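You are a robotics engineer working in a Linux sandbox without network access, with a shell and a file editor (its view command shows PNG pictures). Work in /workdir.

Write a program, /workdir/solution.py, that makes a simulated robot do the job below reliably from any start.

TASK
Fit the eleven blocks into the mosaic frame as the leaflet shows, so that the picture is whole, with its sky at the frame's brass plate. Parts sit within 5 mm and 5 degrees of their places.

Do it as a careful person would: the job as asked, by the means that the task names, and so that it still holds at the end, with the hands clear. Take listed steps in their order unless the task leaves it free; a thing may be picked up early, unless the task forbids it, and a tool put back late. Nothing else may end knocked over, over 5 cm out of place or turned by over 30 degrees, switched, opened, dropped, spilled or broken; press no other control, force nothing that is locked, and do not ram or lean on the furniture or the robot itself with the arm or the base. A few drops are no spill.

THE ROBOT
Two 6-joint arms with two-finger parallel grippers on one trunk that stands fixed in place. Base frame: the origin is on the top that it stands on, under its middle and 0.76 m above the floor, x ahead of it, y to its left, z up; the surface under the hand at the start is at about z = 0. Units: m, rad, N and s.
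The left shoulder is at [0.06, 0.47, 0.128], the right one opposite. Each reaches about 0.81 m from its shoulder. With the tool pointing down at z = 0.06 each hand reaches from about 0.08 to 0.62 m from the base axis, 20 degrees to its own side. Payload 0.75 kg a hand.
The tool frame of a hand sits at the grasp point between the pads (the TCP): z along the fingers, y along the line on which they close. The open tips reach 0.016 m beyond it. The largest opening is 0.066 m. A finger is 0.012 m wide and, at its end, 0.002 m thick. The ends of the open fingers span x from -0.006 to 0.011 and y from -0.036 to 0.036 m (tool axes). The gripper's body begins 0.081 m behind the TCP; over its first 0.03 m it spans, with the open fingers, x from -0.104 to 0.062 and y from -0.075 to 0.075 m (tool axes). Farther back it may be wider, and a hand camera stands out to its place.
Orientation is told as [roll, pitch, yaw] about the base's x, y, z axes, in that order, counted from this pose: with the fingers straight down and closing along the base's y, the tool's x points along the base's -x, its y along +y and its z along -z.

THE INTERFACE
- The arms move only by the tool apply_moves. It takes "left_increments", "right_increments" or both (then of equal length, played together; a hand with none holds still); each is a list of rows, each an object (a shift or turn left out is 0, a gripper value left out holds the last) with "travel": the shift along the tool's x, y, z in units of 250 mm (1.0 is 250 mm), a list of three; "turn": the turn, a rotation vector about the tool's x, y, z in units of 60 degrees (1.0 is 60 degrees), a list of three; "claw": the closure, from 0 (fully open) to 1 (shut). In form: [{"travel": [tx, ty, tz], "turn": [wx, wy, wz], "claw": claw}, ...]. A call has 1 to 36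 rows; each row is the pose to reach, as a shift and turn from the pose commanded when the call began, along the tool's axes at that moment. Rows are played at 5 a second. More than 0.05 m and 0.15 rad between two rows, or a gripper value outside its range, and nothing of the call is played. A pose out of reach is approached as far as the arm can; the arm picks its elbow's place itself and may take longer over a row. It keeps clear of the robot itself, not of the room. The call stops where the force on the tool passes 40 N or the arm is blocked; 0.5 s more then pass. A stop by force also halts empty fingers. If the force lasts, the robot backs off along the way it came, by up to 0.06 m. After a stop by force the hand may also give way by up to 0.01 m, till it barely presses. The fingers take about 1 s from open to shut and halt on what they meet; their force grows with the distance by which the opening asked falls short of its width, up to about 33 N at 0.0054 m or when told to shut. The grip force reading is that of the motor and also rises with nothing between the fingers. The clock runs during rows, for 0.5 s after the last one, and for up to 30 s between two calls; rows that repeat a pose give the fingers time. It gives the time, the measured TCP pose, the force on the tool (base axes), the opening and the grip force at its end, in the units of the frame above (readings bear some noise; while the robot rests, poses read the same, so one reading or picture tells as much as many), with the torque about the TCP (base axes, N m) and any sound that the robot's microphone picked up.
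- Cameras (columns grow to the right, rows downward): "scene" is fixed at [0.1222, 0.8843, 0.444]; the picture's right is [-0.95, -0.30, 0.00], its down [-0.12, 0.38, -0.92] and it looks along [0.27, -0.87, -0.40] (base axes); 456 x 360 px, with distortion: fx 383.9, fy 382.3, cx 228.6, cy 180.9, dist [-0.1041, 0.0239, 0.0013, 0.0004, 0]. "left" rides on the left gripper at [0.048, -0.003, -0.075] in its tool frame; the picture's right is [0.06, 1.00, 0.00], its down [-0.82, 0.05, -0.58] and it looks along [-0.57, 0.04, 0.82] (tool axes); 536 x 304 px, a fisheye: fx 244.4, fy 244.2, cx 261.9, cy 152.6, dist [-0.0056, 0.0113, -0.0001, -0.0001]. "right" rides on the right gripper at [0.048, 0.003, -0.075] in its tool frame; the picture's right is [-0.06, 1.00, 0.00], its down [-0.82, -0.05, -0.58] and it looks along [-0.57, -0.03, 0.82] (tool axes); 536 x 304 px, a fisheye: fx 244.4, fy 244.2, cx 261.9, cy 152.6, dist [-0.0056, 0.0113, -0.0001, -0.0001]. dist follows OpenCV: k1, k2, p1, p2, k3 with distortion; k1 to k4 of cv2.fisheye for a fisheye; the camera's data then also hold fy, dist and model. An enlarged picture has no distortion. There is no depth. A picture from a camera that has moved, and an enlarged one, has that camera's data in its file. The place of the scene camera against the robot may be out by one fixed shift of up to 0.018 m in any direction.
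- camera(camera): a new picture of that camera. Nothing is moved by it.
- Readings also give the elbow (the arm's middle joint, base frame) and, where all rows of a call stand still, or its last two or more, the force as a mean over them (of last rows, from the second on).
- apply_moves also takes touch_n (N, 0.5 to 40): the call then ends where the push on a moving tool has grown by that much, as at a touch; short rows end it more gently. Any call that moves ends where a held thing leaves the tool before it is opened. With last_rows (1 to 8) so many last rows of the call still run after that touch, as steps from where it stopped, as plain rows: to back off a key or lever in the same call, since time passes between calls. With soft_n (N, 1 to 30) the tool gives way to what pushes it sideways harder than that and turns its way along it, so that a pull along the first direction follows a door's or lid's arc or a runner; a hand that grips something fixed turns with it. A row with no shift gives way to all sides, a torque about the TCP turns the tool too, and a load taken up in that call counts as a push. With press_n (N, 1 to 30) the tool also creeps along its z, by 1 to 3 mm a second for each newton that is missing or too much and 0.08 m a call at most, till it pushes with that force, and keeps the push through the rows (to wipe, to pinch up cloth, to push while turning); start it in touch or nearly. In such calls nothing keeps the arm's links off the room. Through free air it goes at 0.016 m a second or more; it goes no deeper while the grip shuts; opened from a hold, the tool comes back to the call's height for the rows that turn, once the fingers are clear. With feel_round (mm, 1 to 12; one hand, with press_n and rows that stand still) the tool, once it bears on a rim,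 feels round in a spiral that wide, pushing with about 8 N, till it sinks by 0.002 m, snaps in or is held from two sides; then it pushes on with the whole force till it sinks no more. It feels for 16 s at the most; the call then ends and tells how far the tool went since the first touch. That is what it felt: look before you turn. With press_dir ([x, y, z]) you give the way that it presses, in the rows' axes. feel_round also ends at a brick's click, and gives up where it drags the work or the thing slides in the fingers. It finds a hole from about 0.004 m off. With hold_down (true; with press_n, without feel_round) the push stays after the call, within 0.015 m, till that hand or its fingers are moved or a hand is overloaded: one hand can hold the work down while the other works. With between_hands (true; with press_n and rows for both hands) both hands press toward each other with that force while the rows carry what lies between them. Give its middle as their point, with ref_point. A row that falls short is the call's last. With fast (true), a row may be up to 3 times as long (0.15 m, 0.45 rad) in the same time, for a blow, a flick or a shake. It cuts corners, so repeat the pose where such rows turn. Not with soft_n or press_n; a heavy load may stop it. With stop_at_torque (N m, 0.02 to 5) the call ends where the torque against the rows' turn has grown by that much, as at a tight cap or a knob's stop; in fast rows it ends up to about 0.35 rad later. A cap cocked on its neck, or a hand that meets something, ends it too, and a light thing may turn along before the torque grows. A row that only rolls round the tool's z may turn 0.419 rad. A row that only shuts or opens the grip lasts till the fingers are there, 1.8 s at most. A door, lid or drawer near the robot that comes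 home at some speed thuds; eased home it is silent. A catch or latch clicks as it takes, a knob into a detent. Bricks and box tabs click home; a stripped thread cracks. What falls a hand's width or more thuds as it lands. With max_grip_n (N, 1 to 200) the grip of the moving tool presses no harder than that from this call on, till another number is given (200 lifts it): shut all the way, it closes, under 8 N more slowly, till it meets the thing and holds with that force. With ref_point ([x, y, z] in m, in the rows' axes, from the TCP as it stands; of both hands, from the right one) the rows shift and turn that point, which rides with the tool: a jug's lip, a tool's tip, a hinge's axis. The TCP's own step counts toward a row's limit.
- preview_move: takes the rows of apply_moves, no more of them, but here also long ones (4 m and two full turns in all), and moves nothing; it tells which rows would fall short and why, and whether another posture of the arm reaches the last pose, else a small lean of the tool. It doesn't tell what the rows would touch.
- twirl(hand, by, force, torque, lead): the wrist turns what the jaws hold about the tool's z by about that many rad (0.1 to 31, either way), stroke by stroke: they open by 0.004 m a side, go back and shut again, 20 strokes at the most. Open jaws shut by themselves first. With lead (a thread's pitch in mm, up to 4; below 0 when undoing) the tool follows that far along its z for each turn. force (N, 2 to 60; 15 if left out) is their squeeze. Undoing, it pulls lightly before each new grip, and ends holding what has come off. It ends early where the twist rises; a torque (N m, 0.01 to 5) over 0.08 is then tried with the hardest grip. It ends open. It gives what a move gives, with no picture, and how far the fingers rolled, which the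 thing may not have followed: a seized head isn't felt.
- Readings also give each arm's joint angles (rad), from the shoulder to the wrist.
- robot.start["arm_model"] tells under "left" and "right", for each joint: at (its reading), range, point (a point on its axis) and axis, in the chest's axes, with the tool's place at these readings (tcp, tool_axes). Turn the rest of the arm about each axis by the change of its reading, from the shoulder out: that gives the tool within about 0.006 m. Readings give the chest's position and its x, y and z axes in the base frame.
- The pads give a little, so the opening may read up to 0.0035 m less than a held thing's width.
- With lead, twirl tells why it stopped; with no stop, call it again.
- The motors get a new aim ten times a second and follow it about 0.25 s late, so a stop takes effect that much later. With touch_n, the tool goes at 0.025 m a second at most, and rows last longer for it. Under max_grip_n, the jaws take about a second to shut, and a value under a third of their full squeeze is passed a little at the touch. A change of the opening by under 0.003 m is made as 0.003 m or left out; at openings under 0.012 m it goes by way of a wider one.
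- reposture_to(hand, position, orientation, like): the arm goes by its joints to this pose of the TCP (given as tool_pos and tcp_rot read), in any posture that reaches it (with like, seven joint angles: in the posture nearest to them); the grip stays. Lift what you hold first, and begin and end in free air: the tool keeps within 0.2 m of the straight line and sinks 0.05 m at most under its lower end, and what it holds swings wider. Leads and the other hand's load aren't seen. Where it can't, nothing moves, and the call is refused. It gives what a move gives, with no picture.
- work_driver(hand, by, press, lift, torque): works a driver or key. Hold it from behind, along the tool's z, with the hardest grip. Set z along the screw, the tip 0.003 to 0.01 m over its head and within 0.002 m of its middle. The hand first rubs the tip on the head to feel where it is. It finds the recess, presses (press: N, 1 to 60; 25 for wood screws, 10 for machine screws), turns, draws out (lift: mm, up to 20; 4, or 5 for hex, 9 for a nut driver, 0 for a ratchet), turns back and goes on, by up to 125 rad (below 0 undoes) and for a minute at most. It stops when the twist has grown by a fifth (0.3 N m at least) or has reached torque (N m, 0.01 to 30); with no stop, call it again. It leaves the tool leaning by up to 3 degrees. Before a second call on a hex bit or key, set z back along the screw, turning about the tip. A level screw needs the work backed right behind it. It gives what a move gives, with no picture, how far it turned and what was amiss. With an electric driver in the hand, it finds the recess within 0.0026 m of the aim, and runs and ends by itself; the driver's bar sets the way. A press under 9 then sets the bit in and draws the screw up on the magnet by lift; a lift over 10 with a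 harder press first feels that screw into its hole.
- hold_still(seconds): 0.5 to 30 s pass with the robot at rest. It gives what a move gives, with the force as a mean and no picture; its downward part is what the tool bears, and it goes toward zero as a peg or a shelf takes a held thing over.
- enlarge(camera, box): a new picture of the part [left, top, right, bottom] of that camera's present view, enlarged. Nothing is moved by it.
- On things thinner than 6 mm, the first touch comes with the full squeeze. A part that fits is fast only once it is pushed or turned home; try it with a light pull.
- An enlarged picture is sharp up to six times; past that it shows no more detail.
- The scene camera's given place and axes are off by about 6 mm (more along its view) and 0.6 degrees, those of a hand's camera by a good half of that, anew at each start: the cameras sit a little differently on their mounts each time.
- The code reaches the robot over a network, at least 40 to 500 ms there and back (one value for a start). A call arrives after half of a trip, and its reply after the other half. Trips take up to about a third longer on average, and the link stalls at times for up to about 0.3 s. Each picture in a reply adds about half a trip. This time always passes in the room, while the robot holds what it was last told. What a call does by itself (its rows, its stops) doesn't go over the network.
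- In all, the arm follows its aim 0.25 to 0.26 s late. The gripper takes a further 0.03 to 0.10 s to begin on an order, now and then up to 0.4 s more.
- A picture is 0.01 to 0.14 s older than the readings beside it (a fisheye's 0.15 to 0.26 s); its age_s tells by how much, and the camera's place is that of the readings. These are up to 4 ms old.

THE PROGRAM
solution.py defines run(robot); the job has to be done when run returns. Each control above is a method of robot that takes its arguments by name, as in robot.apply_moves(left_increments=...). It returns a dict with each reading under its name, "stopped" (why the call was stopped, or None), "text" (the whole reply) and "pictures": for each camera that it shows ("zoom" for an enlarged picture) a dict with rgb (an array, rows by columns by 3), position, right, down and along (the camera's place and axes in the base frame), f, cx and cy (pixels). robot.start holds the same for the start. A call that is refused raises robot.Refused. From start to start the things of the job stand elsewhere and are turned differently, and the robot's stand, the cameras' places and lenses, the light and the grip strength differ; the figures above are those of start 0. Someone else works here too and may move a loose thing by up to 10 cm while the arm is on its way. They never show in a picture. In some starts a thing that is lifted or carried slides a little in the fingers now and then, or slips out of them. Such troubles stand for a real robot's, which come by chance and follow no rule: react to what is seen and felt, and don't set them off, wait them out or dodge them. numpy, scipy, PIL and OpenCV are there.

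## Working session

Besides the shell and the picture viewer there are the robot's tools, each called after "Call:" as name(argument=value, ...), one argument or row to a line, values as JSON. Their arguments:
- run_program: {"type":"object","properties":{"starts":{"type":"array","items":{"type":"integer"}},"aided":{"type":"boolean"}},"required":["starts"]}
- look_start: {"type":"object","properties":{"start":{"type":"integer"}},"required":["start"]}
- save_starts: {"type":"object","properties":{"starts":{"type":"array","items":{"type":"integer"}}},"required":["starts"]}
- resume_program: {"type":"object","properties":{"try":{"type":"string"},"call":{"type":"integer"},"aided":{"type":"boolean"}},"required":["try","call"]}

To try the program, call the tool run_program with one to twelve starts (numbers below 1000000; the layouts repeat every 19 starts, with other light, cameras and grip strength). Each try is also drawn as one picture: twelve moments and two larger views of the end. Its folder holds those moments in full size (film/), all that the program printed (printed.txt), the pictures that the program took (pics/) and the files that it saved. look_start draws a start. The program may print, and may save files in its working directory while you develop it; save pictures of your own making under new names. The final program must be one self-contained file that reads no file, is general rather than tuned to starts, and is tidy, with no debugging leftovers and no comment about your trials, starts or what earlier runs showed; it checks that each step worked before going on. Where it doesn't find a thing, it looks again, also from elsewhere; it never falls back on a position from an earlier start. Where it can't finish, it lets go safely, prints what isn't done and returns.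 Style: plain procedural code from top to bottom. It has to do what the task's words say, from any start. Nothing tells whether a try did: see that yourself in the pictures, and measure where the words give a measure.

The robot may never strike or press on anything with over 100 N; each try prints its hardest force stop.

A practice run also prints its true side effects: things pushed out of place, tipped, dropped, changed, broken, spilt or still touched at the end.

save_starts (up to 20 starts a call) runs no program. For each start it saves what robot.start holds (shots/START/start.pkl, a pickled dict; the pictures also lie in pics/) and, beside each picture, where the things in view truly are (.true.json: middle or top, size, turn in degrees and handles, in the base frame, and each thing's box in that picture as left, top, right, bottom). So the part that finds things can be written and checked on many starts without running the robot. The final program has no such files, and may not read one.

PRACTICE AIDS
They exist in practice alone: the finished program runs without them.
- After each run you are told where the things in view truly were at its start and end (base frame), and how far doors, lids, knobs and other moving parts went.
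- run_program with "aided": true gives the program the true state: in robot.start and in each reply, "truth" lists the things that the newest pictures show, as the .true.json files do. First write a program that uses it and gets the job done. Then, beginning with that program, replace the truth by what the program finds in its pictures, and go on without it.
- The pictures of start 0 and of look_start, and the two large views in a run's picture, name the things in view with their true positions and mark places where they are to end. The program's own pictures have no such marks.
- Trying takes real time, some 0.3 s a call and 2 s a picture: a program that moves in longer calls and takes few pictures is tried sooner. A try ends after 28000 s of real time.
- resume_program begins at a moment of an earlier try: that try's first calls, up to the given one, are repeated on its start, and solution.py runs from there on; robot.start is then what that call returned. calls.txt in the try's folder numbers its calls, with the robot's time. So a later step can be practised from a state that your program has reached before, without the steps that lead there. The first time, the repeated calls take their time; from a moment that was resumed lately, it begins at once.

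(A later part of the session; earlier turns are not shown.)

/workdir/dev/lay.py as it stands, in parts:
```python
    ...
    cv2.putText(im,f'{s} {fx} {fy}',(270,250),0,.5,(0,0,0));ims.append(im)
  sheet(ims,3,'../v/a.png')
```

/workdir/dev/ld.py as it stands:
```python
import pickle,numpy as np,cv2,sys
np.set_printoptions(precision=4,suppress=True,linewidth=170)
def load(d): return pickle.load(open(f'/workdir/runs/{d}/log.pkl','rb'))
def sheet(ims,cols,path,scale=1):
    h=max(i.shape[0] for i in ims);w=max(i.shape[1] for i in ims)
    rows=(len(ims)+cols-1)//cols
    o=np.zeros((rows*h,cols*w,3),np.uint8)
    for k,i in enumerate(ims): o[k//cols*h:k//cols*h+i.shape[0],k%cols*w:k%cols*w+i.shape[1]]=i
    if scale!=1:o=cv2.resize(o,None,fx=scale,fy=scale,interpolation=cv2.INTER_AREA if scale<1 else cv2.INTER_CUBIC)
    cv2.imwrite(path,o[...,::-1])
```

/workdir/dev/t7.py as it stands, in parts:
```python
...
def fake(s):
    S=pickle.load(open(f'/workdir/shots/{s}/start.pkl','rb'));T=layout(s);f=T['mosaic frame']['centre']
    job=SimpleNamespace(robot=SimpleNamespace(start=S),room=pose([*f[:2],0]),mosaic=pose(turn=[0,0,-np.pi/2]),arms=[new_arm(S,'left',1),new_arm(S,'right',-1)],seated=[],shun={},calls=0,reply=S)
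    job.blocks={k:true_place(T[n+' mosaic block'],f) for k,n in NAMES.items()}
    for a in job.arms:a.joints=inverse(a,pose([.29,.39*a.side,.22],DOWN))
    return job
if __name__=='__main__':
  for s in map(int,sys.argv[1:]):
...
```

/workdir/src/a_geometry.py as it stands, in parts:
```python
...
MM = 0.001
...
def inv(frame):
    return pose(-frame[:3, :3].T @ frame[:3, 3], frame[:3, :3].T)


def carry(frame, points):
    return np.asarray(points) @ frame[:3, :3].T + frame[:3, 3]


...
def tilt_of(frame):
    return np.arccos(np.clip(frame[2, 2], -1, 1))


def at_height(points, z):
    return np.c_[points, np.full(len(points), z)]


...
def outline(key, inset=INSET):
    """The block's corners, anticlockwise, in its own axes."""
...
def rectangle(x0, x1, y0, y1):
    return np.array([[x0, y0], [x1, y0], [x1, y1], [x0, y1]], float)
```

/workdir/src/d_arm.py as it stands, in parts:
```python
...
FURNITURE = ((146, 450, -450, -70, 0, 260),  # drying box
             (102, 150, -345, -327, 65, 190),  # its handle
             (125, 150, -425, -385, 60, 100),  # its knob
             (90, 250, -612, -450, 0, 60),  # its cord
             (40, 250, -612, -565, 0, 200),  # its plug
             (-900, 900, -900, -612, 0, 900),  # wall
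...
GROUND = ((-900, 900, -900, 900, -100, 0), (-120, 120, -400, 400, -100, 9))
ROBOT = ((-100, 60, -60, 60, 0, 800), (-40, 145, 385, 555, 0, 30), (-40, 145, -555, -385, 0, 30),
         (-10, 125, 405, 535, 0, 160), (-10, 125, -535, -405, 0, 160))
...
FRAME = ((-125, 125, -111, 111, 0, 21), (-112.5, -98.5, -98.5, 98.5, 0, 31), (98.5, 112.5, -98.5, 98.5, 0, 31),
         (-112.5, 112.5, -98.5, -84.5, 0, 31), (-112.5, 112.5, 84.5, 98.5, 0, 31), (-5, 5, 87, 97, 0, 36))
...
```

```bash
cd /workdir && for d in runs/016_*; do echo == $d; grep -v "inch" $d/printed.txt | grep -E "SEAT|SETBACK|plan|entry|END|sight" | cut -c1-170 | head -120; done | head -330
```

```text
== runs/016_start0
35 101s plan S right cost 1.84 at [0.0 -0.0 -7.5] width 0.055 yaw 180 pitch 15 stage [-180.0 -60.0 20.0 0.0 0.0 2094.4]
37 109s   sight S 0.8 moved [-0.1 2.1 -0.8 -28.7 50.8 -2.7] off [0.4 0.1 -0.2] yaw 0.2 tilt 2.9/0
39 111s   sight S 0.9 moved [-0.0 0.3 1.1 15.9 -41.3 0.9] off [0.8 0.5 0.9] yaw 0.2 tilt 0.9/0
70 147s   sight S 0.76 moved [1.1 -0.8 -0.1 44.0 13.4 1.9] off [0.4 0.7 0.2] yaw 0.2 tilt 2.6/0
70 147s plan S left cost 0.17 at [0.0 0.0 -7.5] width 0.055 yaw -90 pitch 15 stage None
73 157s   sight S 0.81 moved [-0.9 -0.2 0.4 -66.3 -8.0 -3.7] off [-0.4 -0.2 0.6] yaw 0.0 tilt 1.5/0
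75 159s   sight S 0.87 moved [-0.4 0.3 0.4 6.5 -5.2 -1.4] off [-0.8 0.1 1.0] yaw -0.1 tilt 1.0/0
90 182s   entry [0.0 0.0 0.0] room [22.0]
95 186s   entry [0.0 0.0 0.0] room [22.0]
116 207s   sight S 0.79 moved [-0.9 1.6 -0.5 -27.2 -32.7 -0.1] off [0.2 -0.4 -0.2] yaw 0.0 tilt 2.6/0
116 207s SEAT S [-0.9 -1.2 -0.2 38.0 -23.8 0.2] [0.2 -1.9 -0.6 1.5]
116 207s plan h right cost 0.59 at [7.0 0.0 -7.5] width 0.055 yaw 0 pitch 15 stage None
121 224s   sight h 0.83 moved [-0.6 1.5 -2.8 57.8 132.0 14.8] off [-0.5 0.1 -2.4] yaw 1.1 tilt 5.6/0
123 226s   sight h 0.87 moved [0.2 0.3 1.6 -44.5 -109.7 -12.2] off [0.8 -0.0 -0.8] yaw 0.4 tilt 1.5/0
138 250s   entry [2.1 0.0 -0.6] room [3.7]
143 255s   entry [2.1 0.0 -0.5] room [3.7]
161 272s SETBACK the short block caught on the rim
165 276s   entry [2.1 0.0 -0.7] room [3.7]
170 281s   entry [2.2 0.0 -0.6] room [3.7]
196 307s   sight h 0.82 moved [1.1 -0.9 0.3 40.4 104.5 -6.3] off [-1.2 -0.1 0.8] yaw -0.4 tilt 6.8/0
196 307s SEAT h [-1.3 0.8 0.7 -105.5 55.5 -6.4] [-1.5 4.3 2.9 -2.9]
196 307s SETBACK the short block cannot be gripped
196 307s SEAT h [-1.3 0.8 0.7 -105.5 55.5 -6.4] [-1.5 4.3 2.9 -2.9]
196 307s SETBACK the short block cannot be gripped
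196 307s SEAT h [-1.3 0.8 0.7 -105.5 55.5 -6.4] [-1.5 4.3 2.9 -2.9]
196 307s SETBACK the short block cannot be gripped
196 307s SEAT h [-1.3 0.8 0.7 -105.5 55.5 -6.4] [-1.5 4.3 2.9 -2.9]
196 307s SETBACK the short block cannot be gripped
196 307s SEAT h [-1.3 0.8 0.7 -105.5 55.5 -6.4] [-1.5 4.3 2.9 -2.9]
196 307s SETBACK the short block cannot be gripped
196 307s SEAT h [-1.3 0.8 0.7 -105.5 55.5 -6.4] [-1.5 4.3 2.9 -2.9]
196 307s SETBACK the short block cannot be gripped
196 307s SEAT h [-1.3 0.8 0.7 -105.5 55.5 -6.4] [-1.5 4.3 2.9 -2.9]
196 307s SETBACK the short block cannot be gripped
196 307s SEAT h [-1.3 0.8 0.7 -105.5 55.5 -6.4] [-1.5 4.3 2.9 -2.9]
196 307s SETBACK the short block cannot be gripped
198 319s END S
== runs/016_start2
41 109s plan S right cost 0.47 at [0.0 0.0 -7.5] width 0.055 yaw 0 pitch 15 stage None
43 114s   sight S 0.83 moved [1.4 2.6 1.7 14.0 -2.8 -1.4] off [1.0 3.0 -0.2] yaw -0.3 tilt 1.3/0
45 116s   sight S 0.86 moved [0.2 0.1 0.5 -13.6 -12.5 0.5] off [1.3 3.0 0.3] yaw -0.3 tilt 0.5/0
58 133s   entry [0.0 0.0 0.0] room [22.0]
63 137s   entry [0.0 0.0 0.0] room [22.0]
79 153s   sight S 0.86 moved [0.3 0.7 -0.7 -3.0 -22.1 -0.3] off [-0.1 -0.2 -0.2] yaw 0.1 tilt 0.7/0
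79 153s SEAT S [-0.8 0.7 -0.2 12.9 -1.2 0.9] [0.1 -0.6 -0.5 0.2]
79 153s plan h right cost 1.99 at [0.0 0.0 -7.5] width 0.027 yaw 90 pitch 15 stage [-30.0 -240.0 29.0 0.0 0.0 523.6]
83 167s   sight h 0.87 moved [0.3 -2.2 4.6 -58.8 -59.4 -17.0] off [2.2 -2.6 1.0] yaw 0.4 tilt 4.2/0
85 169s   sight h 0.91 moved [0.3 -0.6 -0.2 30.0 44.0 -5.3] off [2.0 -2.9 0.8] yaw 0.1 tilt 1.1/0
107 194s   sight h 0.9 moved [1.0 -0.8 1.2 -50.9 6.4 5.4] off [-0.1 -2.7 1.2] yaw 0.6 tilt 3.0/0
107 194s plan h right cost 0.43 at [-7.0 0.0 -7.5] width 0.055 yaw 0 pitch 15 stage None
109 199s   sight h 0.91 moved [-1.4 0.6 -1.8 3.6 -31.3 -0.9] off [-1.2 -2.0 -0.7] yaw 0.5 tilt 3.2/0
111 202s   sight h 0.94 moved [0.1 -0.1 1.5 44.2 41.3 -4.8] off [-1.5 -1.7 0.9] yaw 0.3 tilt 0.9/0
125 220s   entry [2.0 -0.0 -0.2] room [3.9]
130 224s   entry [1.9 -0.0 -0.2] room [3.9]
152 246s   sight h 0.88 moved [1.0 0.5 -0.7 -13.7 36.7 -2.4] off [-0.5 -0.6 -0.7] yaw -0.2 tilt 2.3/0
152 246s SEAT h [-1.4 0.9 -0.7 -39.7 -5.8 -2.6] [-1.9 0.3 0.4 -1.7]
152 246s plan m right cost 2.09 at [-0.0 -0.0 -7.5] width 0.027 yaw 90 pitch 15 stage [-30.0 -240.0 29.0 0.0 0.0 523.6]
156 260s   sight m 0.9 moved [-1.7 -0.6 0.6 -4.2 23.0 10.7] off [0.3 -2.7 0.5] yaw 0.1 tilt 1.1/0
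158 261s   sight m 0.94 moved [0.4 0.2 0.3 12.4 11.8 -1.2] off [0.6 -2.4 0.9] yaw 0.0 tilt 0.2/0
179 285s   sight m 0.94 moved [1.1 -0.7 1.0 -19.8 6.6 1.3] off [-0.6 -2.4 0.8] yaw 0.0 tilt 1.6/0
179 285s plan m right cost 0.42 at [-0.0 -21.0 -8.5] width 0.027 yaw -90 pitch 0 stage None
182 294s   sight m 0.89 moved [-0.8 1.8 1.0 56.6 -6.0 -2.3] off [-1.3 -0.0 1.8] yaw -0.1 tilt 1.9/0
184 296s   sight m 0.89 moved [0.2 -0.1 -0.8 -13.6 -19.1 1.3] off [-1.0 -0.2 1.0] yaw 0.0 tilt 1.3/0
198 317s   entry [1.1 -0.0 -1.4] room [4.2]
203 321s   entry [1.0 -0.0 -1.2] room [4.2]
226 345s   sight m 0.73 moved [1.8 -0.9 1.6 4.4 -45.6 -2.7] off [-0.2 -0.6 2.1] yaw -0.1 tilt 3.0/0
226 345s SEAT m [-0.4 0.3 2.1 52.3 2.9 -2.1] [4.3 -0.0 -0.1 4.3]
226 345s plan m right cost 0.56 at [-0.0 -28.0 -8.5] width 0.027 yaw 90 pitch 0 stage None
229 353s   sight m 0.88 moved [-0.1 0.1 -1.1 5.0 57.7 4.0] off [-0.9 -0.4 1.1] yaw 0.1 tilt 0.5/0
231 355s   sight m 0.82 moved [0.5 1.0 -0.6 -12.4 12.3 5.2] off [-0.5 0.4 0.5] yaw 0.4 tilt 1.0/0
243 369s SETBACK the right arm was stopped: stopped in row 4 (right hand): the held thing left the tool; the commanded pose is now the measured one
246 372s SEAT m [0.8 -9.1 0.3 -12.0 1.3 19.9] [-0.2 0.8 0.8 -0.2]
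246 372s plan m right cost 0.42 at [-0.0 -21.0 -8.5] width 0.027 yaw 90 pitch 0 stage None
248 376s   sight m 0.89 moved [1.3 0.5 1.1 13.8 5.4 -2.4] off [-1.0 -0.1 1.4] yaw 0.0 tilt 1.3/0
250 378s   sight m 0.84 moved [0.7 1.1 -0.9 -21.0 4.9 3.4] off [-0.3 0.8 0.5] yaw 0.2 tilt 1.3/0
263 391s   entry [0.8 -0.0 -0.6] room [4.0]
268 396s   entry [0.8 -0.0 -0.6] room [4.0]
294 422s   sight m 0.88 moved [0.2 -0.4 1.2 18.6 27.8 5.7] off [-1.1 -0.3 1.5] yaw 0.3 tilt 1.5/0
294 422s SEAT m [0.5 0.2 1.5 -21.1 14.3 4.6] [0.8 2.5 2.1 0.4]
294 422s plan c right cost 0.42 at [-7.0 0.0 -8.5] width 0.055 yaw 180 pitch 0 stage None
296 426s   sight c 0.87 moved [1.8 0.9 1.5 13.7 31.0 1.0] off [-0.2 0.0 0.3] yaw -0.5 tilt 9.7/10
298 428s   sight c 0.9 moved [0.1 0.2 0.6 -4.1 -3.4 0.4] off [-0.1 0.1 0.9] yaw -0.4 tilt 9.8/10
311 444s   entry [3.7 0.0 2.3] room [3.1]
316 448s   entry [3.6 0.1 2.8] room [3.0]
340 472s   sight c 0.83 moved [0.4 -1.2 0.6 -1.0 -10.2 -0.7] off [-0.6 -1.2 1.2] yaw -0.0 tilt 0.3/0
340 472s SEAT c [1.2 0.5 1.2 -2.0 -4.6 -0.9] [1.0 1.1 1.4 1.3 1.2 1.1]
340 472s plan T left cost 0.06 at [-0.0 -0.0 -8.5] width 0.055 yaw 90 pitch 0 stage None
344 485s   sight T 0.78 moved [0.5 0.9 -1.4 4.0 -5.6 -2.5] off [-1.1 1.6 -0.3] yaw 0.0 tilt 0.5/0
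346 487s   sight T 0.85 moved [-0.3 0.1 0.1 0.3 6.3 -0.4] off [-1.5 1.7 -0.2] yaw -0.0 tilt 0.2/0
360 506s   entry [-0.0 -1.4 1.9] room [3.7]
365 511s   entry [-0.0 -1.4 2.0] room [3.7]
389 534s SETBACK the tee block caught on the rim
393 538s   entry [0.0 -1.8 2.5] room [3.4]
398 542s   entry [0.0 -1.6 2.3] room [3.5]
411 555s SETBACK the tee block caught on a neighbour
415 559s   entry [0.0 -1.3 1.8] room [3.7]
420 563s   entry [0.0 -1.3 1.8] room [3.7]
449 592s   sight T 0.85 moved [-1.5 -0.3 1.5 -0.4 18.9 8.1] off [-2.4 -0.9 2.1] yaw 0.2 tilt 1.1/0
449 592s SEAT T [-0.1 -4.2 2.1 -17.9 5.3 4.3] [1.5 3.0 2.8 2.3 2.2 1.7 1.8 1.3]
449 592s plan k right cost 2.7 at [-14.0 28.0 -8.5] width 0.027 yaw 180 pitch 0 stage [-60.0 -180.0 29.0 0.0 0.0 1570.8]
452 601s   sight k 0.87 moved [0.5 3.0 -0.4 -15.8 8.1 14.0] off [0.0 0.8 0.5] yaw 0.4 tilt 0.4/0
454 604s   sight k 0.92 moved [0.2 0.2 0.1 3.5 6.4 -0.2] off [0.2 1.0 0.6] yaw 0.4 tilt 0.0/0
475 626s   sight k 0.9 moved [1.1 0.7 0.9 -0.3 -2.2 -0.1] off [0.8 0.6 0.7] yaw 0.2 tilt 0.2/0
475 626s plan k right cost 0.62 at [14.0 -21.0 -8.5] width 0.027 yaw -90 pitch 0 stage None
477 632s   sight k 0.83 moved [-1.3 -1.4 0.3 -5.2 12.4 -2.4] off [-0.6 -0.8 1.0] yaw 0.1 tilt 0.6/0
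479 633s   sight k 0.87 moved [0.2 0.0 -0.2 13.9 2.4 0.8] off [-0.5 -0.7 0.8] yaw 0.1 tilt 0.9/0
491 650s   entry [2.9 2.7 -6.8] room [3.0]
496 655s   entry [2.8 2.8 -6.6] room [3.0]
520 680s   sight k 0.85 moved [2.1 -0.0 0.8 0.4 -11.4 0.5] off [-0.6 -0.4 0.9] yaw 0.4 tilt 0.8/0
520 680s SEAT k [-0.6 0.3 0.9 12.4 4.3 7.7] [1.6 1.2 1.1 0.4 0.3 1.3]
520 680s plan N left cost 1.54 at [14.0 -0.0 -7.5] width 0.027 yaw 90 pitch -15 stage None
524 692s   sight N 0.91 moved [2.1 1.1 0.8 -1.4 12.6 3.5] off [0.8 0.0 0.3] yaw 0.3 tilt 0.4/0
526 694s   sight N 0.95 moved [-0.3 0.1 0.7 -0.6 1.0 0.4] off [0.5 0.1 1.1] yaw 0.4 tilt 0.4/0
539 709s   entry [1.9 -3.7 33.1] room [0.7]
544 713s   entry [2.0 -3.8 32.7] room [0.7]
565 734s   sight N 0.89 moved [-0.3 -0.4 1.1 18.1 4.5 16.8] off [-1.1 -1.7 0.9] yaw 0.3 tilt 0.7/0
565 734s SEAT N [1.8 -5.1 0.9 -5.4 11.6 5.9] [1.0 1.1 0.8 0.9 1.3 1.4 0.8 0.3]
565 734s SETBACK the notched block cannot be gripped
565 734s SEAT N [1.8 -5.1 0.9 -5.4 11.6 5.9] [1.0 1.1 0.8 0.9 1.3 1.4 0.8 0.3]
565 734s SETBACK the notched block cannot be gripped
565 734s SEAT N [1.8 -5.1 0.9 -5.4 11.6 5.9] [1.0 1.1 0.8 0.9 1.3 1.4 0.8 0.3]
565 734s SETBACK the notched block cannot be gripped
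565 734s SEAT N [1.8 -5.1 0.9 -5.4 11.6 5.9] [1.0 1.1 0.8 0.9 1.3 1.4 0.8 0.3]
565 734s SETBACK the notched block cannot be gripped
565 734s SEAT N [1.8 -5.1 0.9 -5.4 11.6 5.9] [1.0 1.1 0.8 0.9 1.3 1.4 0.8 0.3]
565 734s SETBACK the notched block cannot be gripped
565 734s SEAT N [1.8 -5.1 0.9 -5.4 11.6 5.9] [1.0 1.1 0.8 0.9 1.3 1.4 0.8 0.3]
565 734s SETBACK the notched block cannot be gripped
565 734s SEAT N [1.8 -5.1 0.9 -5.4 11.6 5.9] [1.0 1.1 0.8 0.9 1.3 1.4 0.8 0.3]
565 734s SETBACK the notched block cannot be gripped
565 734s SEAT N [1.8 -5.1 0.9 -5.4 11.6 5.9] [1.0 1.1 0.8 0.9 1.3 1.4 0.8 0.3]
565 734s SETBACK the notched block cannot be gripped
565 734s SEAT N [1.8 -5.1 0.9 -5.4 11.6 5.9] [1.0 1.1 0.8 0.9 1.3 1.4 0.8 0.3]
565 734s SETBACK the notched block cannot be gripped
566 751s END ShmcTk
== runs/016_start8
24 69s plan S right cost 0.2 at [0.0 0.0 -7.5] width 0.055 yaw -90 pitch 15 stage None
27 76s   sight S 0.83 moved [0.5 -1.2 -4.7 -16.2 41.9 9.7] off [-1.0 -2.0 -1.7] yaw -0.4 tilt 11.0/11
29 78s   sight S 0.9 moved [0.1 0.2 1.3 -19.0 -33.6 -5.1] off [-0.6 -2.0 -0.4] yaw -0.6 tilt 9.6/11
42 97s   entry [0.0 0.0 0.0] room [22.0]
47 102s   entry [0.0 0.0 0.0] room [22.0]
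67 122s   sight S 0.75 moved [1.4 -1.3 -0.8 -18.3 -41.9 0.0] off [-0.0 -0.4 -0.1] yaw -0.0 tilt 2.6/0
67 122s SEAT S [-0.9 0.6 -0.1 31.4 -31.8 -0.4] [-0.2 -1.9 -0.1 1.6]
67 122s plan h right cost 1.09 at [7.0 0.0 -6.5] width 0.055 yaw 0 pitch 28 stage None
69 128s   sight h 0.9 moved [2.5 1.0 -0.4 -4.0 32.5 -5.5] off [2.3 -1.5 0.1] yaw 0.2 tilt 1.3/0
71 130s   sight h 0.92 moved [0.3 -0.3 0.2 1.1 -9.9 2.4] off [2.6 -1.7 0.2] yaw 0.3 tilt 1.8/0
86 155s   entry [2.1 -0.0 -0.6] room [3.7]
91 160s   entry [2.0 -0.0 -0.6] room [3.7]
109 178s SETBACK the short block caught on the rim
113 182s   entry [2.0 -0.0 -0.6] room [3.7]
118 187s   entry [2.0 -0.0 -0.6] room [3.7]
135 205s SETBACK the short block caught on the rim
139 209s   entry [2.0 -0.0 -0.7] room [3.7]
144 214s   entry [1.9 -0.0 -0.5] room [3.8]
165 236s   sight h 0.88 moved [1.6 0.3 -1.4 40.2 35.0 0.7] off [-0.5 -0.1 -1.1] yaw 0.3 tilt 3.2/0
165 236s SEAT h [-1.6 1.0 -1.1 -47.9 28.6 5.4] [-2.0 0.6 -0.2 -2.8]
165 236s plan m right cost 1.35 at [-0.0 -0.0 -8.5] width 0.027 yaw 90 pitch 0 stage None
169 250s   sight m 0.9 moved [-0.2 -0.4 0.3 -7.3 -2.0 3.7] off [0.5 -2.7 -0.1] yaw 0.3 tilt 1.1/0
171 252s   sight m 0.9 moved [-0.3 0.2 -0.3 2.9 11.8 -0.9] off [0.1 -2.4 -0.4] yaw 0.3 tilt 0.7/0
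185 273s   entry [1.3 -0.0 -1.5] room [4.0]
190 278s   entry [1.3 -0.0 -1.5] room [4.0]
207 296s   sight m 0.82 moved [-1.0 -1.5 2.8 27.6 45.6 14.6] off [-1.3 0.2 2.8] yaw -0.2 tilt 3.5/0
207 296s SEAT m [1.1 0.3 2.8 -54.8 26.4 13.4] [0.9 5.4 4.7 0.2]
207 296s plan m right cost 0.56 at [-0.0 -28.0 -8.5] width 0.027 yaw 90 pitch 0 stage None
209 299s   sight m 0.87 moved [-0.1 -0.2 -0.6 -8.2 -33.2 1.1] off [-1.0 -0.1 2.2] yaw -0.2 tilt 1.6/0
211 301s   sight m 0.8 moved [1.6 1.4 -2.0 -16.6 2.5 10.0] off [0.6 1.1 0.2] yaw 0.4 tilt 1.4/0
224 315s   entry [0.7 -0.0 -0.6] room [4.2]
229 320s   entry [0.7 -0.0 -0.6] room [4.2]
247 339s   sight m 0.86 moved [-0.8 -0.9 1.0 31.7 -3.4 0.4] off [-1.0 0.1 1.7] yaw 0.3 tilt 1.0/0
247 339s SEAT m [0.0 0.2 1.7 -14.1 11.3 4.8] [1.3 2.4 2.1 1.0]
247 339s plan c right cost 0.25 at [-7.0 0.0 -8.5] width 0.055 yaw 180 pitch 0 stage None
249 343s   sight c 0.75 moved [-0.1 1.4 -0.4 -14.0 -31.3 3.0] off [-0.4 -0.4 0.4] yaw -0.0 tilt 0.2/0
251 345s   sight c 0.84 moved [-0.2 0.6 0.2 -5.0 12.0 -0.3] off [-0.8 0.1 0.6] yaw -0.0 tilt 0.9/0
265 364s   entry [2.5 0.0 0.5] room [3.6]
270 369s   entry [2.9 0.0 1.0] room [3.4]
295 396s   sight c 0.84 moved [0.3 -1.4 -0.6 50.3 -8.9 -4.6] off [-0.8 -0.5 0.7] yaw -0.2 tilt 1.8/0
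295 396s SEAT c [1.8 0.3 0.7 -10.4 29.5 -3.7] [1.2 1.8 0.2 -0.1 0.7 0.4]
295 396s plan T left cost 0.06 at [-0.0 -0.0 -8.5] width 0.055 yaw 90 pitch 0 stage None
299 409s   sight T 0.78 moved [-0.0 0.6 -0.1 -20.1 -7.9 -5.2] off [-0.3 0.6 -0.5] yaw -0.1 tilt 1.0/0
301 411s   sight T 0.86 moved [0.1 -0.2 1.0 22.9 -4.1 1.5] off [-0.2 0.7 0.5] yaw -0.0 tilt 0.4/0
315 432s   entry [-0.0 -2.1 2.8] room [3.3]
320 437s   entry [-0.0 -1.8 2.4] room [3.5]
344 462s   sight T 0.84 moved [-1.0 -0.4 2.3 -20.7 14.4 12.7] off [-3.0 -0.7 2.6] yaw 0.4 tilt 1.0/0
344 462s SEAT T [0.7 -2.8 2.6 -16.7 -1.6 7.0] [1.9 3.3 3.3 2.9 2.9 2.5 2.4 1.9]
344 462s plan T left cost 0.22 at [-0.0 -0.0 -8.5] width 0.055 yaw 90 pitch 0 stage None
346 465s   sight T 0.83 moved [-0.3 -0.0 -0.1 14.2 -5.0 -1.2] off [-3.2 -0.6 2.5] yaw 0.3 tilt 1.0/0
348 468s   sight T 0.92 moved [-0.4 0.1 -0.3 -20.2 -6.8 -2.3] off [-3.6 -0.6 2.2] yaw 0.2 tilt 0.5/0
360 482s   entry [-0.0 -1.7 2.5] room [3.5]
365 486s   entry [0.0 -1.6 2.2] room [3.6]
389 513s   sight T 0.83 moved [-0.9 -0.9 3.0 -6.0 19.5 13.3] off [-2.4 -1.4 3.0] yaw 0.6 tilt 1.1/0
389 513s SEAT T [0.4 -3.2 3.0 -18.2 7.3 11.0] [2.5 4.0 3.8 3.3 3.0 2.6 2.8 2.3]
389 513s plan T left cost 0.12 at [-0.0 -0.0 -8.5] width 0.055 yaw 90 pitch 0 stage None
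391 516s   sight T 0.83 moved [-0.2 0.0 -0.1 0.4 -0.5 0.0] off [-2.6 -1.3 2.9] yaw 0.6 tilt 1.1/0
393 518s   sight T 0.91 moved [-0.2 0.1 -0.5 -10.3 -6.0 -1.1] off [-2.7 -1.3 2.4] yaw 0.6 tilt 0.7/0
403 530s   entry [-0.0 -1.6 2.4] room [3.5]
408 535s   entry [0.0 -1.5 2.1] room [3.6]
434 562s   sight T 0.83 moved [-1.0 -0.9 3.4 -9.8 19.6 14.7] off [-2.3 -1.2 3.4] yaw 0.7 tilt 1.4/0
434 562s SEAT T [0.2 -3.1 3.4 -25.3 -1.0 12.9] [2.3 4.4 4.4 3.7 3.7 3.1 3.0 2.3]
434 562s plan T left cost 0.11 at [-0.0 -0.0 -8.5] width 0.055 yaw 90 pitch 0 stage None
436 566s   sight T 0.83 moved [-0.3 0.0 -0.3 10.6 -5.6 -1.2] off [-2.5 -1.1 3.1] yaw 0.7 tilt 1.3/0
438 568s   sight T 0.92 moved [-0.1 0.1 -0.5 -12.5 -7.2 -1.5] off [-2.6 -1.2 2.5] yaw 0.6 tilt 0.7/0
451 583s   entry [-0.0 -1.3 1.9] room [3.7]
456 588s   entry [0.0 -1.3 1.9] room [3.6]
481 614s   sight T 0.83 moved [-1.4 -0.2 2.5 0.8 16.9 6.8] off [-1.9 -0.7 2.3] yaw 0.4 tilt 0.8/0
481 614s SEAT T [-0.3 -3.8 2.3 -14.3 0.5 7.2] [1.8 2.9 2.9 2.5 2.5 2.1 2.1 1.7]
481 614s plan k right cost 0.63 at [14.0 -21.0 -8.5] width 0.027 yaw -90 pitch 0 stage None
485 627s   sight k 0.83 moved [-11.2 28.9 0.4 10.9 8.6 8.6] off [0.7 -0.7 -0.0] yaw 0.2 tilt 0.2/0
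485 627s SETBACK the hook block lies differently than was thought
485 627s plan k right cost 0.63 at [14.0 -21.0 -8.5] width 0.027 yaw -90 pitch 0 stage None
487 631s   sight k 0.78 moved [0.0 -0.2 0.5 6.6 4.9 -0.3] off [0.7 -0.8 0.4] yaw 0.2 tilt 0.4/0
489 633s   sight k 0.87 moved [-0.2 0.3 0.0 -6.0 0.6 1.7] off [0.5 -0.6 0.5] yaw 0.3 tilt 0.1/0
502 648s   entry [3.5 3.0 -7.6] room [3.0]
507 654s   entry [3.5 3.1 -7.7] room [2.9]
533 682s   sight k 0.79 moved [1.4 -0.5 -2.9 12.7 -25.0 -9.0] off [-0.9 -2.8 0.3] yaw -0.7 tilt 0.7/0
533 682s SEAT k [0.9 0.0 0.3 11.4 2.8 -12.7] [0.9 0.6 0.5 -0.2 -0.2 0.7]
533 682s plan N left cost 1.28 at [14.0 -0.0 -8.5] width 0.027 yaw 90 pitch 0 stage None
537 696s   sight N 0.85 moved [-2.3 -0.0 1.4 11.5 -10.9 7.3] off [-0.5 0.3 0.7] yaw 0.0 tilt 0.6/0
539 698s   sight N 0.85 moved [0.5 -0.1 0.3 -2.7 -2.4 1.2] off [0.0 0.2 0.9] yaw 0.1 tilt 0.4/0
552 715s   entry [1.1 -3.4 28.3] room [0.7]
557 720s   entry [1.7 -3.1 35.0] room [0.6]
570 734s SETBACK the notched block caught on a neighbour
574 738s   entry [1.7 -2.0 35.8] room [0.6]
579 743s   entry [1.8 -2.4 34.0] room [0.5]
592 757s SETBACK the notched block caught on a neighbour
596 761s   entry [1.7 -3.0 34.9] room [0.6]
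601 766s   entry [1.8 -2.9 34.8] room [0.5]
614 780s SETBACK the notched block caught on a neighbour
618 784s   entry [1.7 -2.8 35.1] room [0.6]
623 789s   entry [1.7 -2.7 34.1] room [0.5]
647 815s   sight N 0.84 moved [0.3 -1.1 -0.0 3.2 -6.7 21.4] off [-0.4 -2.7 0.5] yaw -0.1 tilt 0.8/0
647 815s SEAT N [1.9 -2.4 0.5 3.0 14.0 15.7] [1.0 0.9 0.5 0.4 0.8 0.7 -0.0 0.2]
647 815s plan P right cost 0.13 at [-0.0 -0.0 -8.5] width 0.055 yaw 90 pitch 0 stage None
651 828s   sight P 0.87 moved [3.8 2.3 2.0 -21.6 -5.4 15.2] off [0.9 -2.4 0.3] yaw -0.1 tilt 0.6/0
653 830s   sight P 0.88 moved [-0.1 0.5 0.1 -0.5 2.5 0.6] off [0.8 -1.9 0.4] yaw -0.0 tilt 0.5/0
667 850s   entry [1.1 -13.0 15.9] room [-0.4]
672 856s   entry [0.6 -3.4 10.2] room [-0.0]
692 877s   sight P 0.85 moved [0.4 0.5 1.4 2.0 22.9 -3.3] off [-0.8 -1.6 1.3] yaw 0.0 tilt 1.2/0
692 877s SEAT P [1.7 1.4 1.3 -19.9 6.7 0.8] [0.6 1.7 1.5 2.1 1.9 0.3]
692 877s plan Z left cost 1.83 at [-14.0 14.0 -7.5] width 0.055 yaw 0 pitch -15 stage None
695 888s   sight Z 0.87 moved [0.5 -3.2 1.0 1.5 28.0 10.2] off [-1.4 -3.3 0.9] yaw 0.1 tilt 2.1/0
697 890s   sight Z 0.96 moved [0.6 -0.0 0.5 -2.5 -8.3 1.0] off [-0.7 -3.4 1.4] yaw 0.2 tilt 1.6/0
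710 905s   entry [1.7 -6.8 2.9] room [0.4]
715 910s   entry [1.7 -6.9 2.6] room [0.5]
728 924s SETBACK the zigzag block caught on a neighbour
732 928s   entry [1.6 -7.0 1.5] room [0.4]
737 933s   entry [1.7 -6.8 2.5] room [0.4]
750 947s SETBACK the zigzag block caught on a neighbour
754 951s   entry [1.7 -3.8 4.6] room [0.4]
759 956s   entry [1.7 -3.7 4.7] room [0.4]
772 970s SETBACK the zigzag block caught on a neighbour
776 974s   entry [1.7 -3.8 3.9] room [0.4]
781 979s   entry [1.6 -3.7 4.6] room [0.5]
809 1009s   sight Z 0.87 moved [-1.2 -1.2 0.4 10.4 13.1 3.8] off [-0.5 -1.9 0.9] yaw 0.2 tilt 1.1/0
809 1009s SEAT Z [1.0 -0.4 0.9 -9.1 16.7 3.7] [1.0 1.5 1.0 1.2 0.8 0.3 0.8 0.5]
809 1009s plan L left cost 1.23 at [0.0 -0.0 -8.5] width 0.027 yaw 180 pitch 0 stage None
811 1016s   sight L 0.87 moved [-7.0 -4.3 7.2 -17.3 -6.3 3.8] off [-4.1 -3.0 3.0] yaw 0.1 tilt 7.3/6
```

```bash
cd /workdir/dev && sed -i 's/shun={}/tried=[]/' t7.py && (timeout 570 python t7.py 0 1 2 3 4 5 6 7 8 > /tmp/t7a.txt 2>&1 & timeout 570 python t7.py 9 10 11 12 13 14 15 16 17 18 > /tmp/t7b.txt 2>&1; wait); cat /tmp/t7a.txt /tmp/t7b.txt | awk '/^start/{printf "\n%s: ",$0} /^plan/{printf "%s%s%s(%s) ",$2,substr($3,1,1),($NF=="None"?"":"*"),$5} /^NO PLAN/{printf "NOPLAN-%s ",$3} /^time/{printf "t=%d",$2} /Error/{print}'
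```

```text
start 0 [0.35 0.  ]: Sr*(2.23) Sl(0.56) hr(0.74) mr*(2.23) mr(0.59) cr(0.62) Tl(0.06) kr(0.66) Nl(1.24) Pr(0.13) Zl(0.85) Ll(1.15) Bl*(3.95) Br(1.56) t=23
start 1 [0.35 0.  ]: Sr(2.22) hr(0.63) NOPLAN-m cr(0.45) Tl(0.06) kr(0.66) Nl(1.24) Pr(0.84) Zl(1.0) Ll(1.15) Bl*(3.95) Br(1.56) t=19
start 2 [ 0.35 -0.05]: Sr(0.47) hr*(2.03) hr(0.36) mr*(2.13) mr(0.46) cr(0.37) Tl(0.06) kr*(2.74) kr(0.66) Nl(1.53) Pr(0.13) Zl(1.71) Ll(1.15) Bl*(3.95) Br(1.61) t=22
start 3 [0.35 0.  ]: Sr(2.37) hr(0.63) mr*(2.23) mr(0.59) cr(1.41) Tl(1.16) kr(0.66) Nl(1.24) NOPLAN-P Zl(0.85) Ll(1.15) Bl*(3.95) Br(1.55) t=21
start 4 [0.35 0.  ]: Sr(2.58) hr*(2.39) hl(0.29) mr(0.59) cr*(2.2) cr(0.45) Tl(0.06) kr(0.66) Nl(1.24) Pr(0.13) Zl(0.85) Ll(1.15) Bl*(3.94) Br(1.56) t=25
start 5 [0.35 0.  ]: Sr*(2.27) Sl(0.56) hr*(2.53) hl(0.29) mr*(2.23) mr(0.59) cr(1.2) Tl(0.06) kr(0.66) Nl(1.24) Pr(0.13) Zl(0.85) Ll(1.15) Bl*(3.95) Br(1.55) t=28
start 6 [ 0.35 -0.1 ]: Sr*(2.23) Sr(0.24) hr(0.9) mr(1.46) cr(0.84) Tl(1.14) kr(0.66) Nl(1.95) Pr(0.13) Zr(1.71) Ll(1.32) Bl*(3.99) Br(1.64) t=19
start 7 [0.35 0.  ]: Sr(2.62) hr*(2.22) hl(0.29) NOPLAN-m cr(0.45) Tl(0.42) kr(0.66) Nl(1.24) Pr(0.13) Zl(0.84) Ll(1.15) Bl*(4.95) Br(1.56) t=22
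start 8 [ 0.3  -0.05]: Sr(0.24) hr(1.45) mr(1.3) cr(0.22) Tl(0.06) kr(0.66) Nl(1.33) Pr(0.13) Zl(1.71) Ll(1.32) NOPLAN-B t=16
start 9 [0.35 0.  ]: Sr(1.01) hr*(1.96) hl(0.29) mr*(2.23) mr(0.59) cr(0.45) Tl(0.06) kr(0.66) Nl(1.24) Pr(0.85) Zl(0.85) Ll(1.16) Bl(1.98) t=20
start 10 [ 0.35 -0.1 ]: Sr(0.29) hr(2.53) mr(1.17) cr(0.2) Tl(1.13) kr(0.66) Nl(1.95) Pr(0.13) Zr(1.71) Ll(1.32) Bl*(3.99) Br(1.64) t=18
start 11 [ 0.3  -0.05]: Sr(0.58) hr(2.11) mr(1.3) cr(0.2) Tl(0.06) kr(0.66) Nl(1.34) Pr(0.13) Zl(1.71) Ll(1.32) NOPLAN-B t=15
start 12 [ 0.35 -0.1 ]: Sr(0.44) hr(0.8) mr(1.42) cr(0.2) Tl(0.73) kr(0.66) Nl(1.95) Pr(0.13) Zr(1.71) Ll(1.32) Bl*(3.95) Br(1.67) t=16
start 13 [0.35 0.  ]: Sr(1.49) hr*(1.96) hl(0.29) NOPLAN-m cr(1.41) Tl(0.06) kr(0.66) Nl(1.24) Pr(0.13) Zl(0.77) Ll(1.15) Bl*(3.95) Br(1.56) t=20
start 14 [ 0.35 -0.05]: Sr(0.64) hr(0.29) NOPLAN-m cr(0.34) Tl(0.06) kr(0.66) Nl(1.53) Pr(1.14) Zr(1.71) Ll(1.15) Bl*(3.95) Br(1.61) t=17
start 15 [ 0.35 -0.1 ]: Sr(0.54) NOPLAN-h mr(1.33) cr(0.2) Tl(1.13) kr(0.66) Nl(1.95) Pr(0.13) Zr(1.78) Ll(1.32) Bl*(3.95) Br(1.67) t=17
start 16 [0.35 0.  ]: Sr*(2.92) Sl(0.29) hr(0.63) mr*(2.23) mr(0.59) cr*(2.2) cr(0.45) Tl(0.06) kr(0.66) Nl(1.24) Pr(0.13) Zl(1.22) Ll(1.15) Bl*(4.49) Br(1.56) t=25
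start 17 [ 0.35 -0.1 ]: Sr(0.24) hr(1.89) mr(0.46) cr(0.38) Tl(1.13) kr(0.66) Nl(1.95) Pr(0.13) Zr(1.71) Ll(1.32) Bl*(3.95) Br(1.67) t=18
start 18 [ 0.35 -0.1 ]: Sr(0.24) hr(1.6) mr(1.33) cr*(2.39) cr(0.2) Tl(1.13) kr(0.66) Nl(1.95) Pr(0.13) Zr(1.71) Ll(1.39) Bl*(3.94) Br(1.67) t=19
```

```bash
cd /workdir/dev && cat lay.py | head -40; cat > t8.py <<'E'
from t7 import *
import lib
def topmap(job,s):
    im=np.full((520,1000,3),235,np.uint8)
    def px(p): p=np.atleast_2d(p);return np.int32(np.c_[500-p[:,1]*800,230-p[:,0]*800])
    for rs,fr,col in ((GROUND[1:],np.eye(4),(150,172,160)),(FURNITURE,np.eye(4),(120,120,200)),(ROBOT,inv(job.room),(60,60,60)),(FRAME[1:],job.mosaic,(105,68,50))):
        for r in rs: cv2.polylines(im,[px(carry(fr,at_height(rectangle(*r[:4])*MM,0)))],True,col,1)
    for k,p in job.blocks.items():
        cv2.fillPoly(im,[px(carry(p,at_height(outline(k),0)))],(230,170,90));cv2.putText(im,k+('%d'%np.degrees(tilt_of(p)) if tilt_of(p)>.02 else ''),tuple(px(p[:3,3])[0]+[-5,5]),0,.5,(0,0,0),1)
    cv2.putText(im,str(s),(20,40),0,1,(0,0,0),2);return im[60:]
if __name__=='__main__':
    from ld import sheet
    sheet([topmap(fake(s),s) for s in map(int,sys.argv[1:])],2,'../v/a.png',0.9)
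E
python t8.py 1 3 7 13 14 15 8 11
```

```text
from boot1 import *
import json
def layout(s):
    T={}
    for c in ('scene','left','right'):
        for t in json.load(open(f'/workdir/shots/{s}/pics/000_{c}.true.json'))['things']:T[t['name']]=t
    return T
if __name__=='__main__':
  ims=[]
  for s in range(19):
    T=layout(s);fx,fy=T['mosaic frame']['centre'][:2]
    im=np.full((260,620,3),255,np.uint8);px=lambda p:np.int32(np.c_[310-np.array(p)[:,1]*480,260-np.array(p)[:,0]*480])
    def box(x0,x1,y0,y1,c):cv2.polylines(im,[px([[fx+x0,fy+y0],[fx+x1,fy+y0],[fx+x1,fy+y1],[fx+x0,fy+y1]])],True,c,1)
    box(-.12,.12,-.4,.4,(0,150,0));box(-.0985,.0985,-.1125,.1125,(120,60,0));box(.14,.3,-.45,-.07,(0,0,0));box(.133,.3,-.03,.39,(100,100,100));box(.1,.14,-.345,-.327,(0,0,0));box(-.4,.3,-.62,-.7,(0,0,0))
    cv2.circle(im,tuple(px([[fx+.07,fy+.45]])[0]),15,(200,100,0))
    for y in (.47,-.47):cv2.circle(im,tuple(px([[.06,y]])[0]),48,(0,0,0));cv2.circle(im,tuple(px([[.06,y]])[0]),int(.57*480),(200,200,255))
    for n in NAME.values():
        t=T.get(n+' mosaic block')
        if not t:print(s,n,'missing');continue
        O=outline(n,.5)/1000@rv([0,0,np.radians(t['yaw'])])[:2,:2].T+t['centre'][:2]
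        cv2.fillPoly(im,[px(O)],(255,80,80) if t['tilt']>3 else (120,160,255));cv2.putText(im,n[:2]+(str(t['tilt']) if t['tilt'] else ''),tuple(px([t['centre'][:2]])[0]-[10,-4]),0,.4,(0,0,0))
    cv2.putText(im,f'{s} {fx} {fy}',(270,250),0,.5,(0,0,0));ims.append(im)
  sheet(ims,3,'../v/a.png')
```

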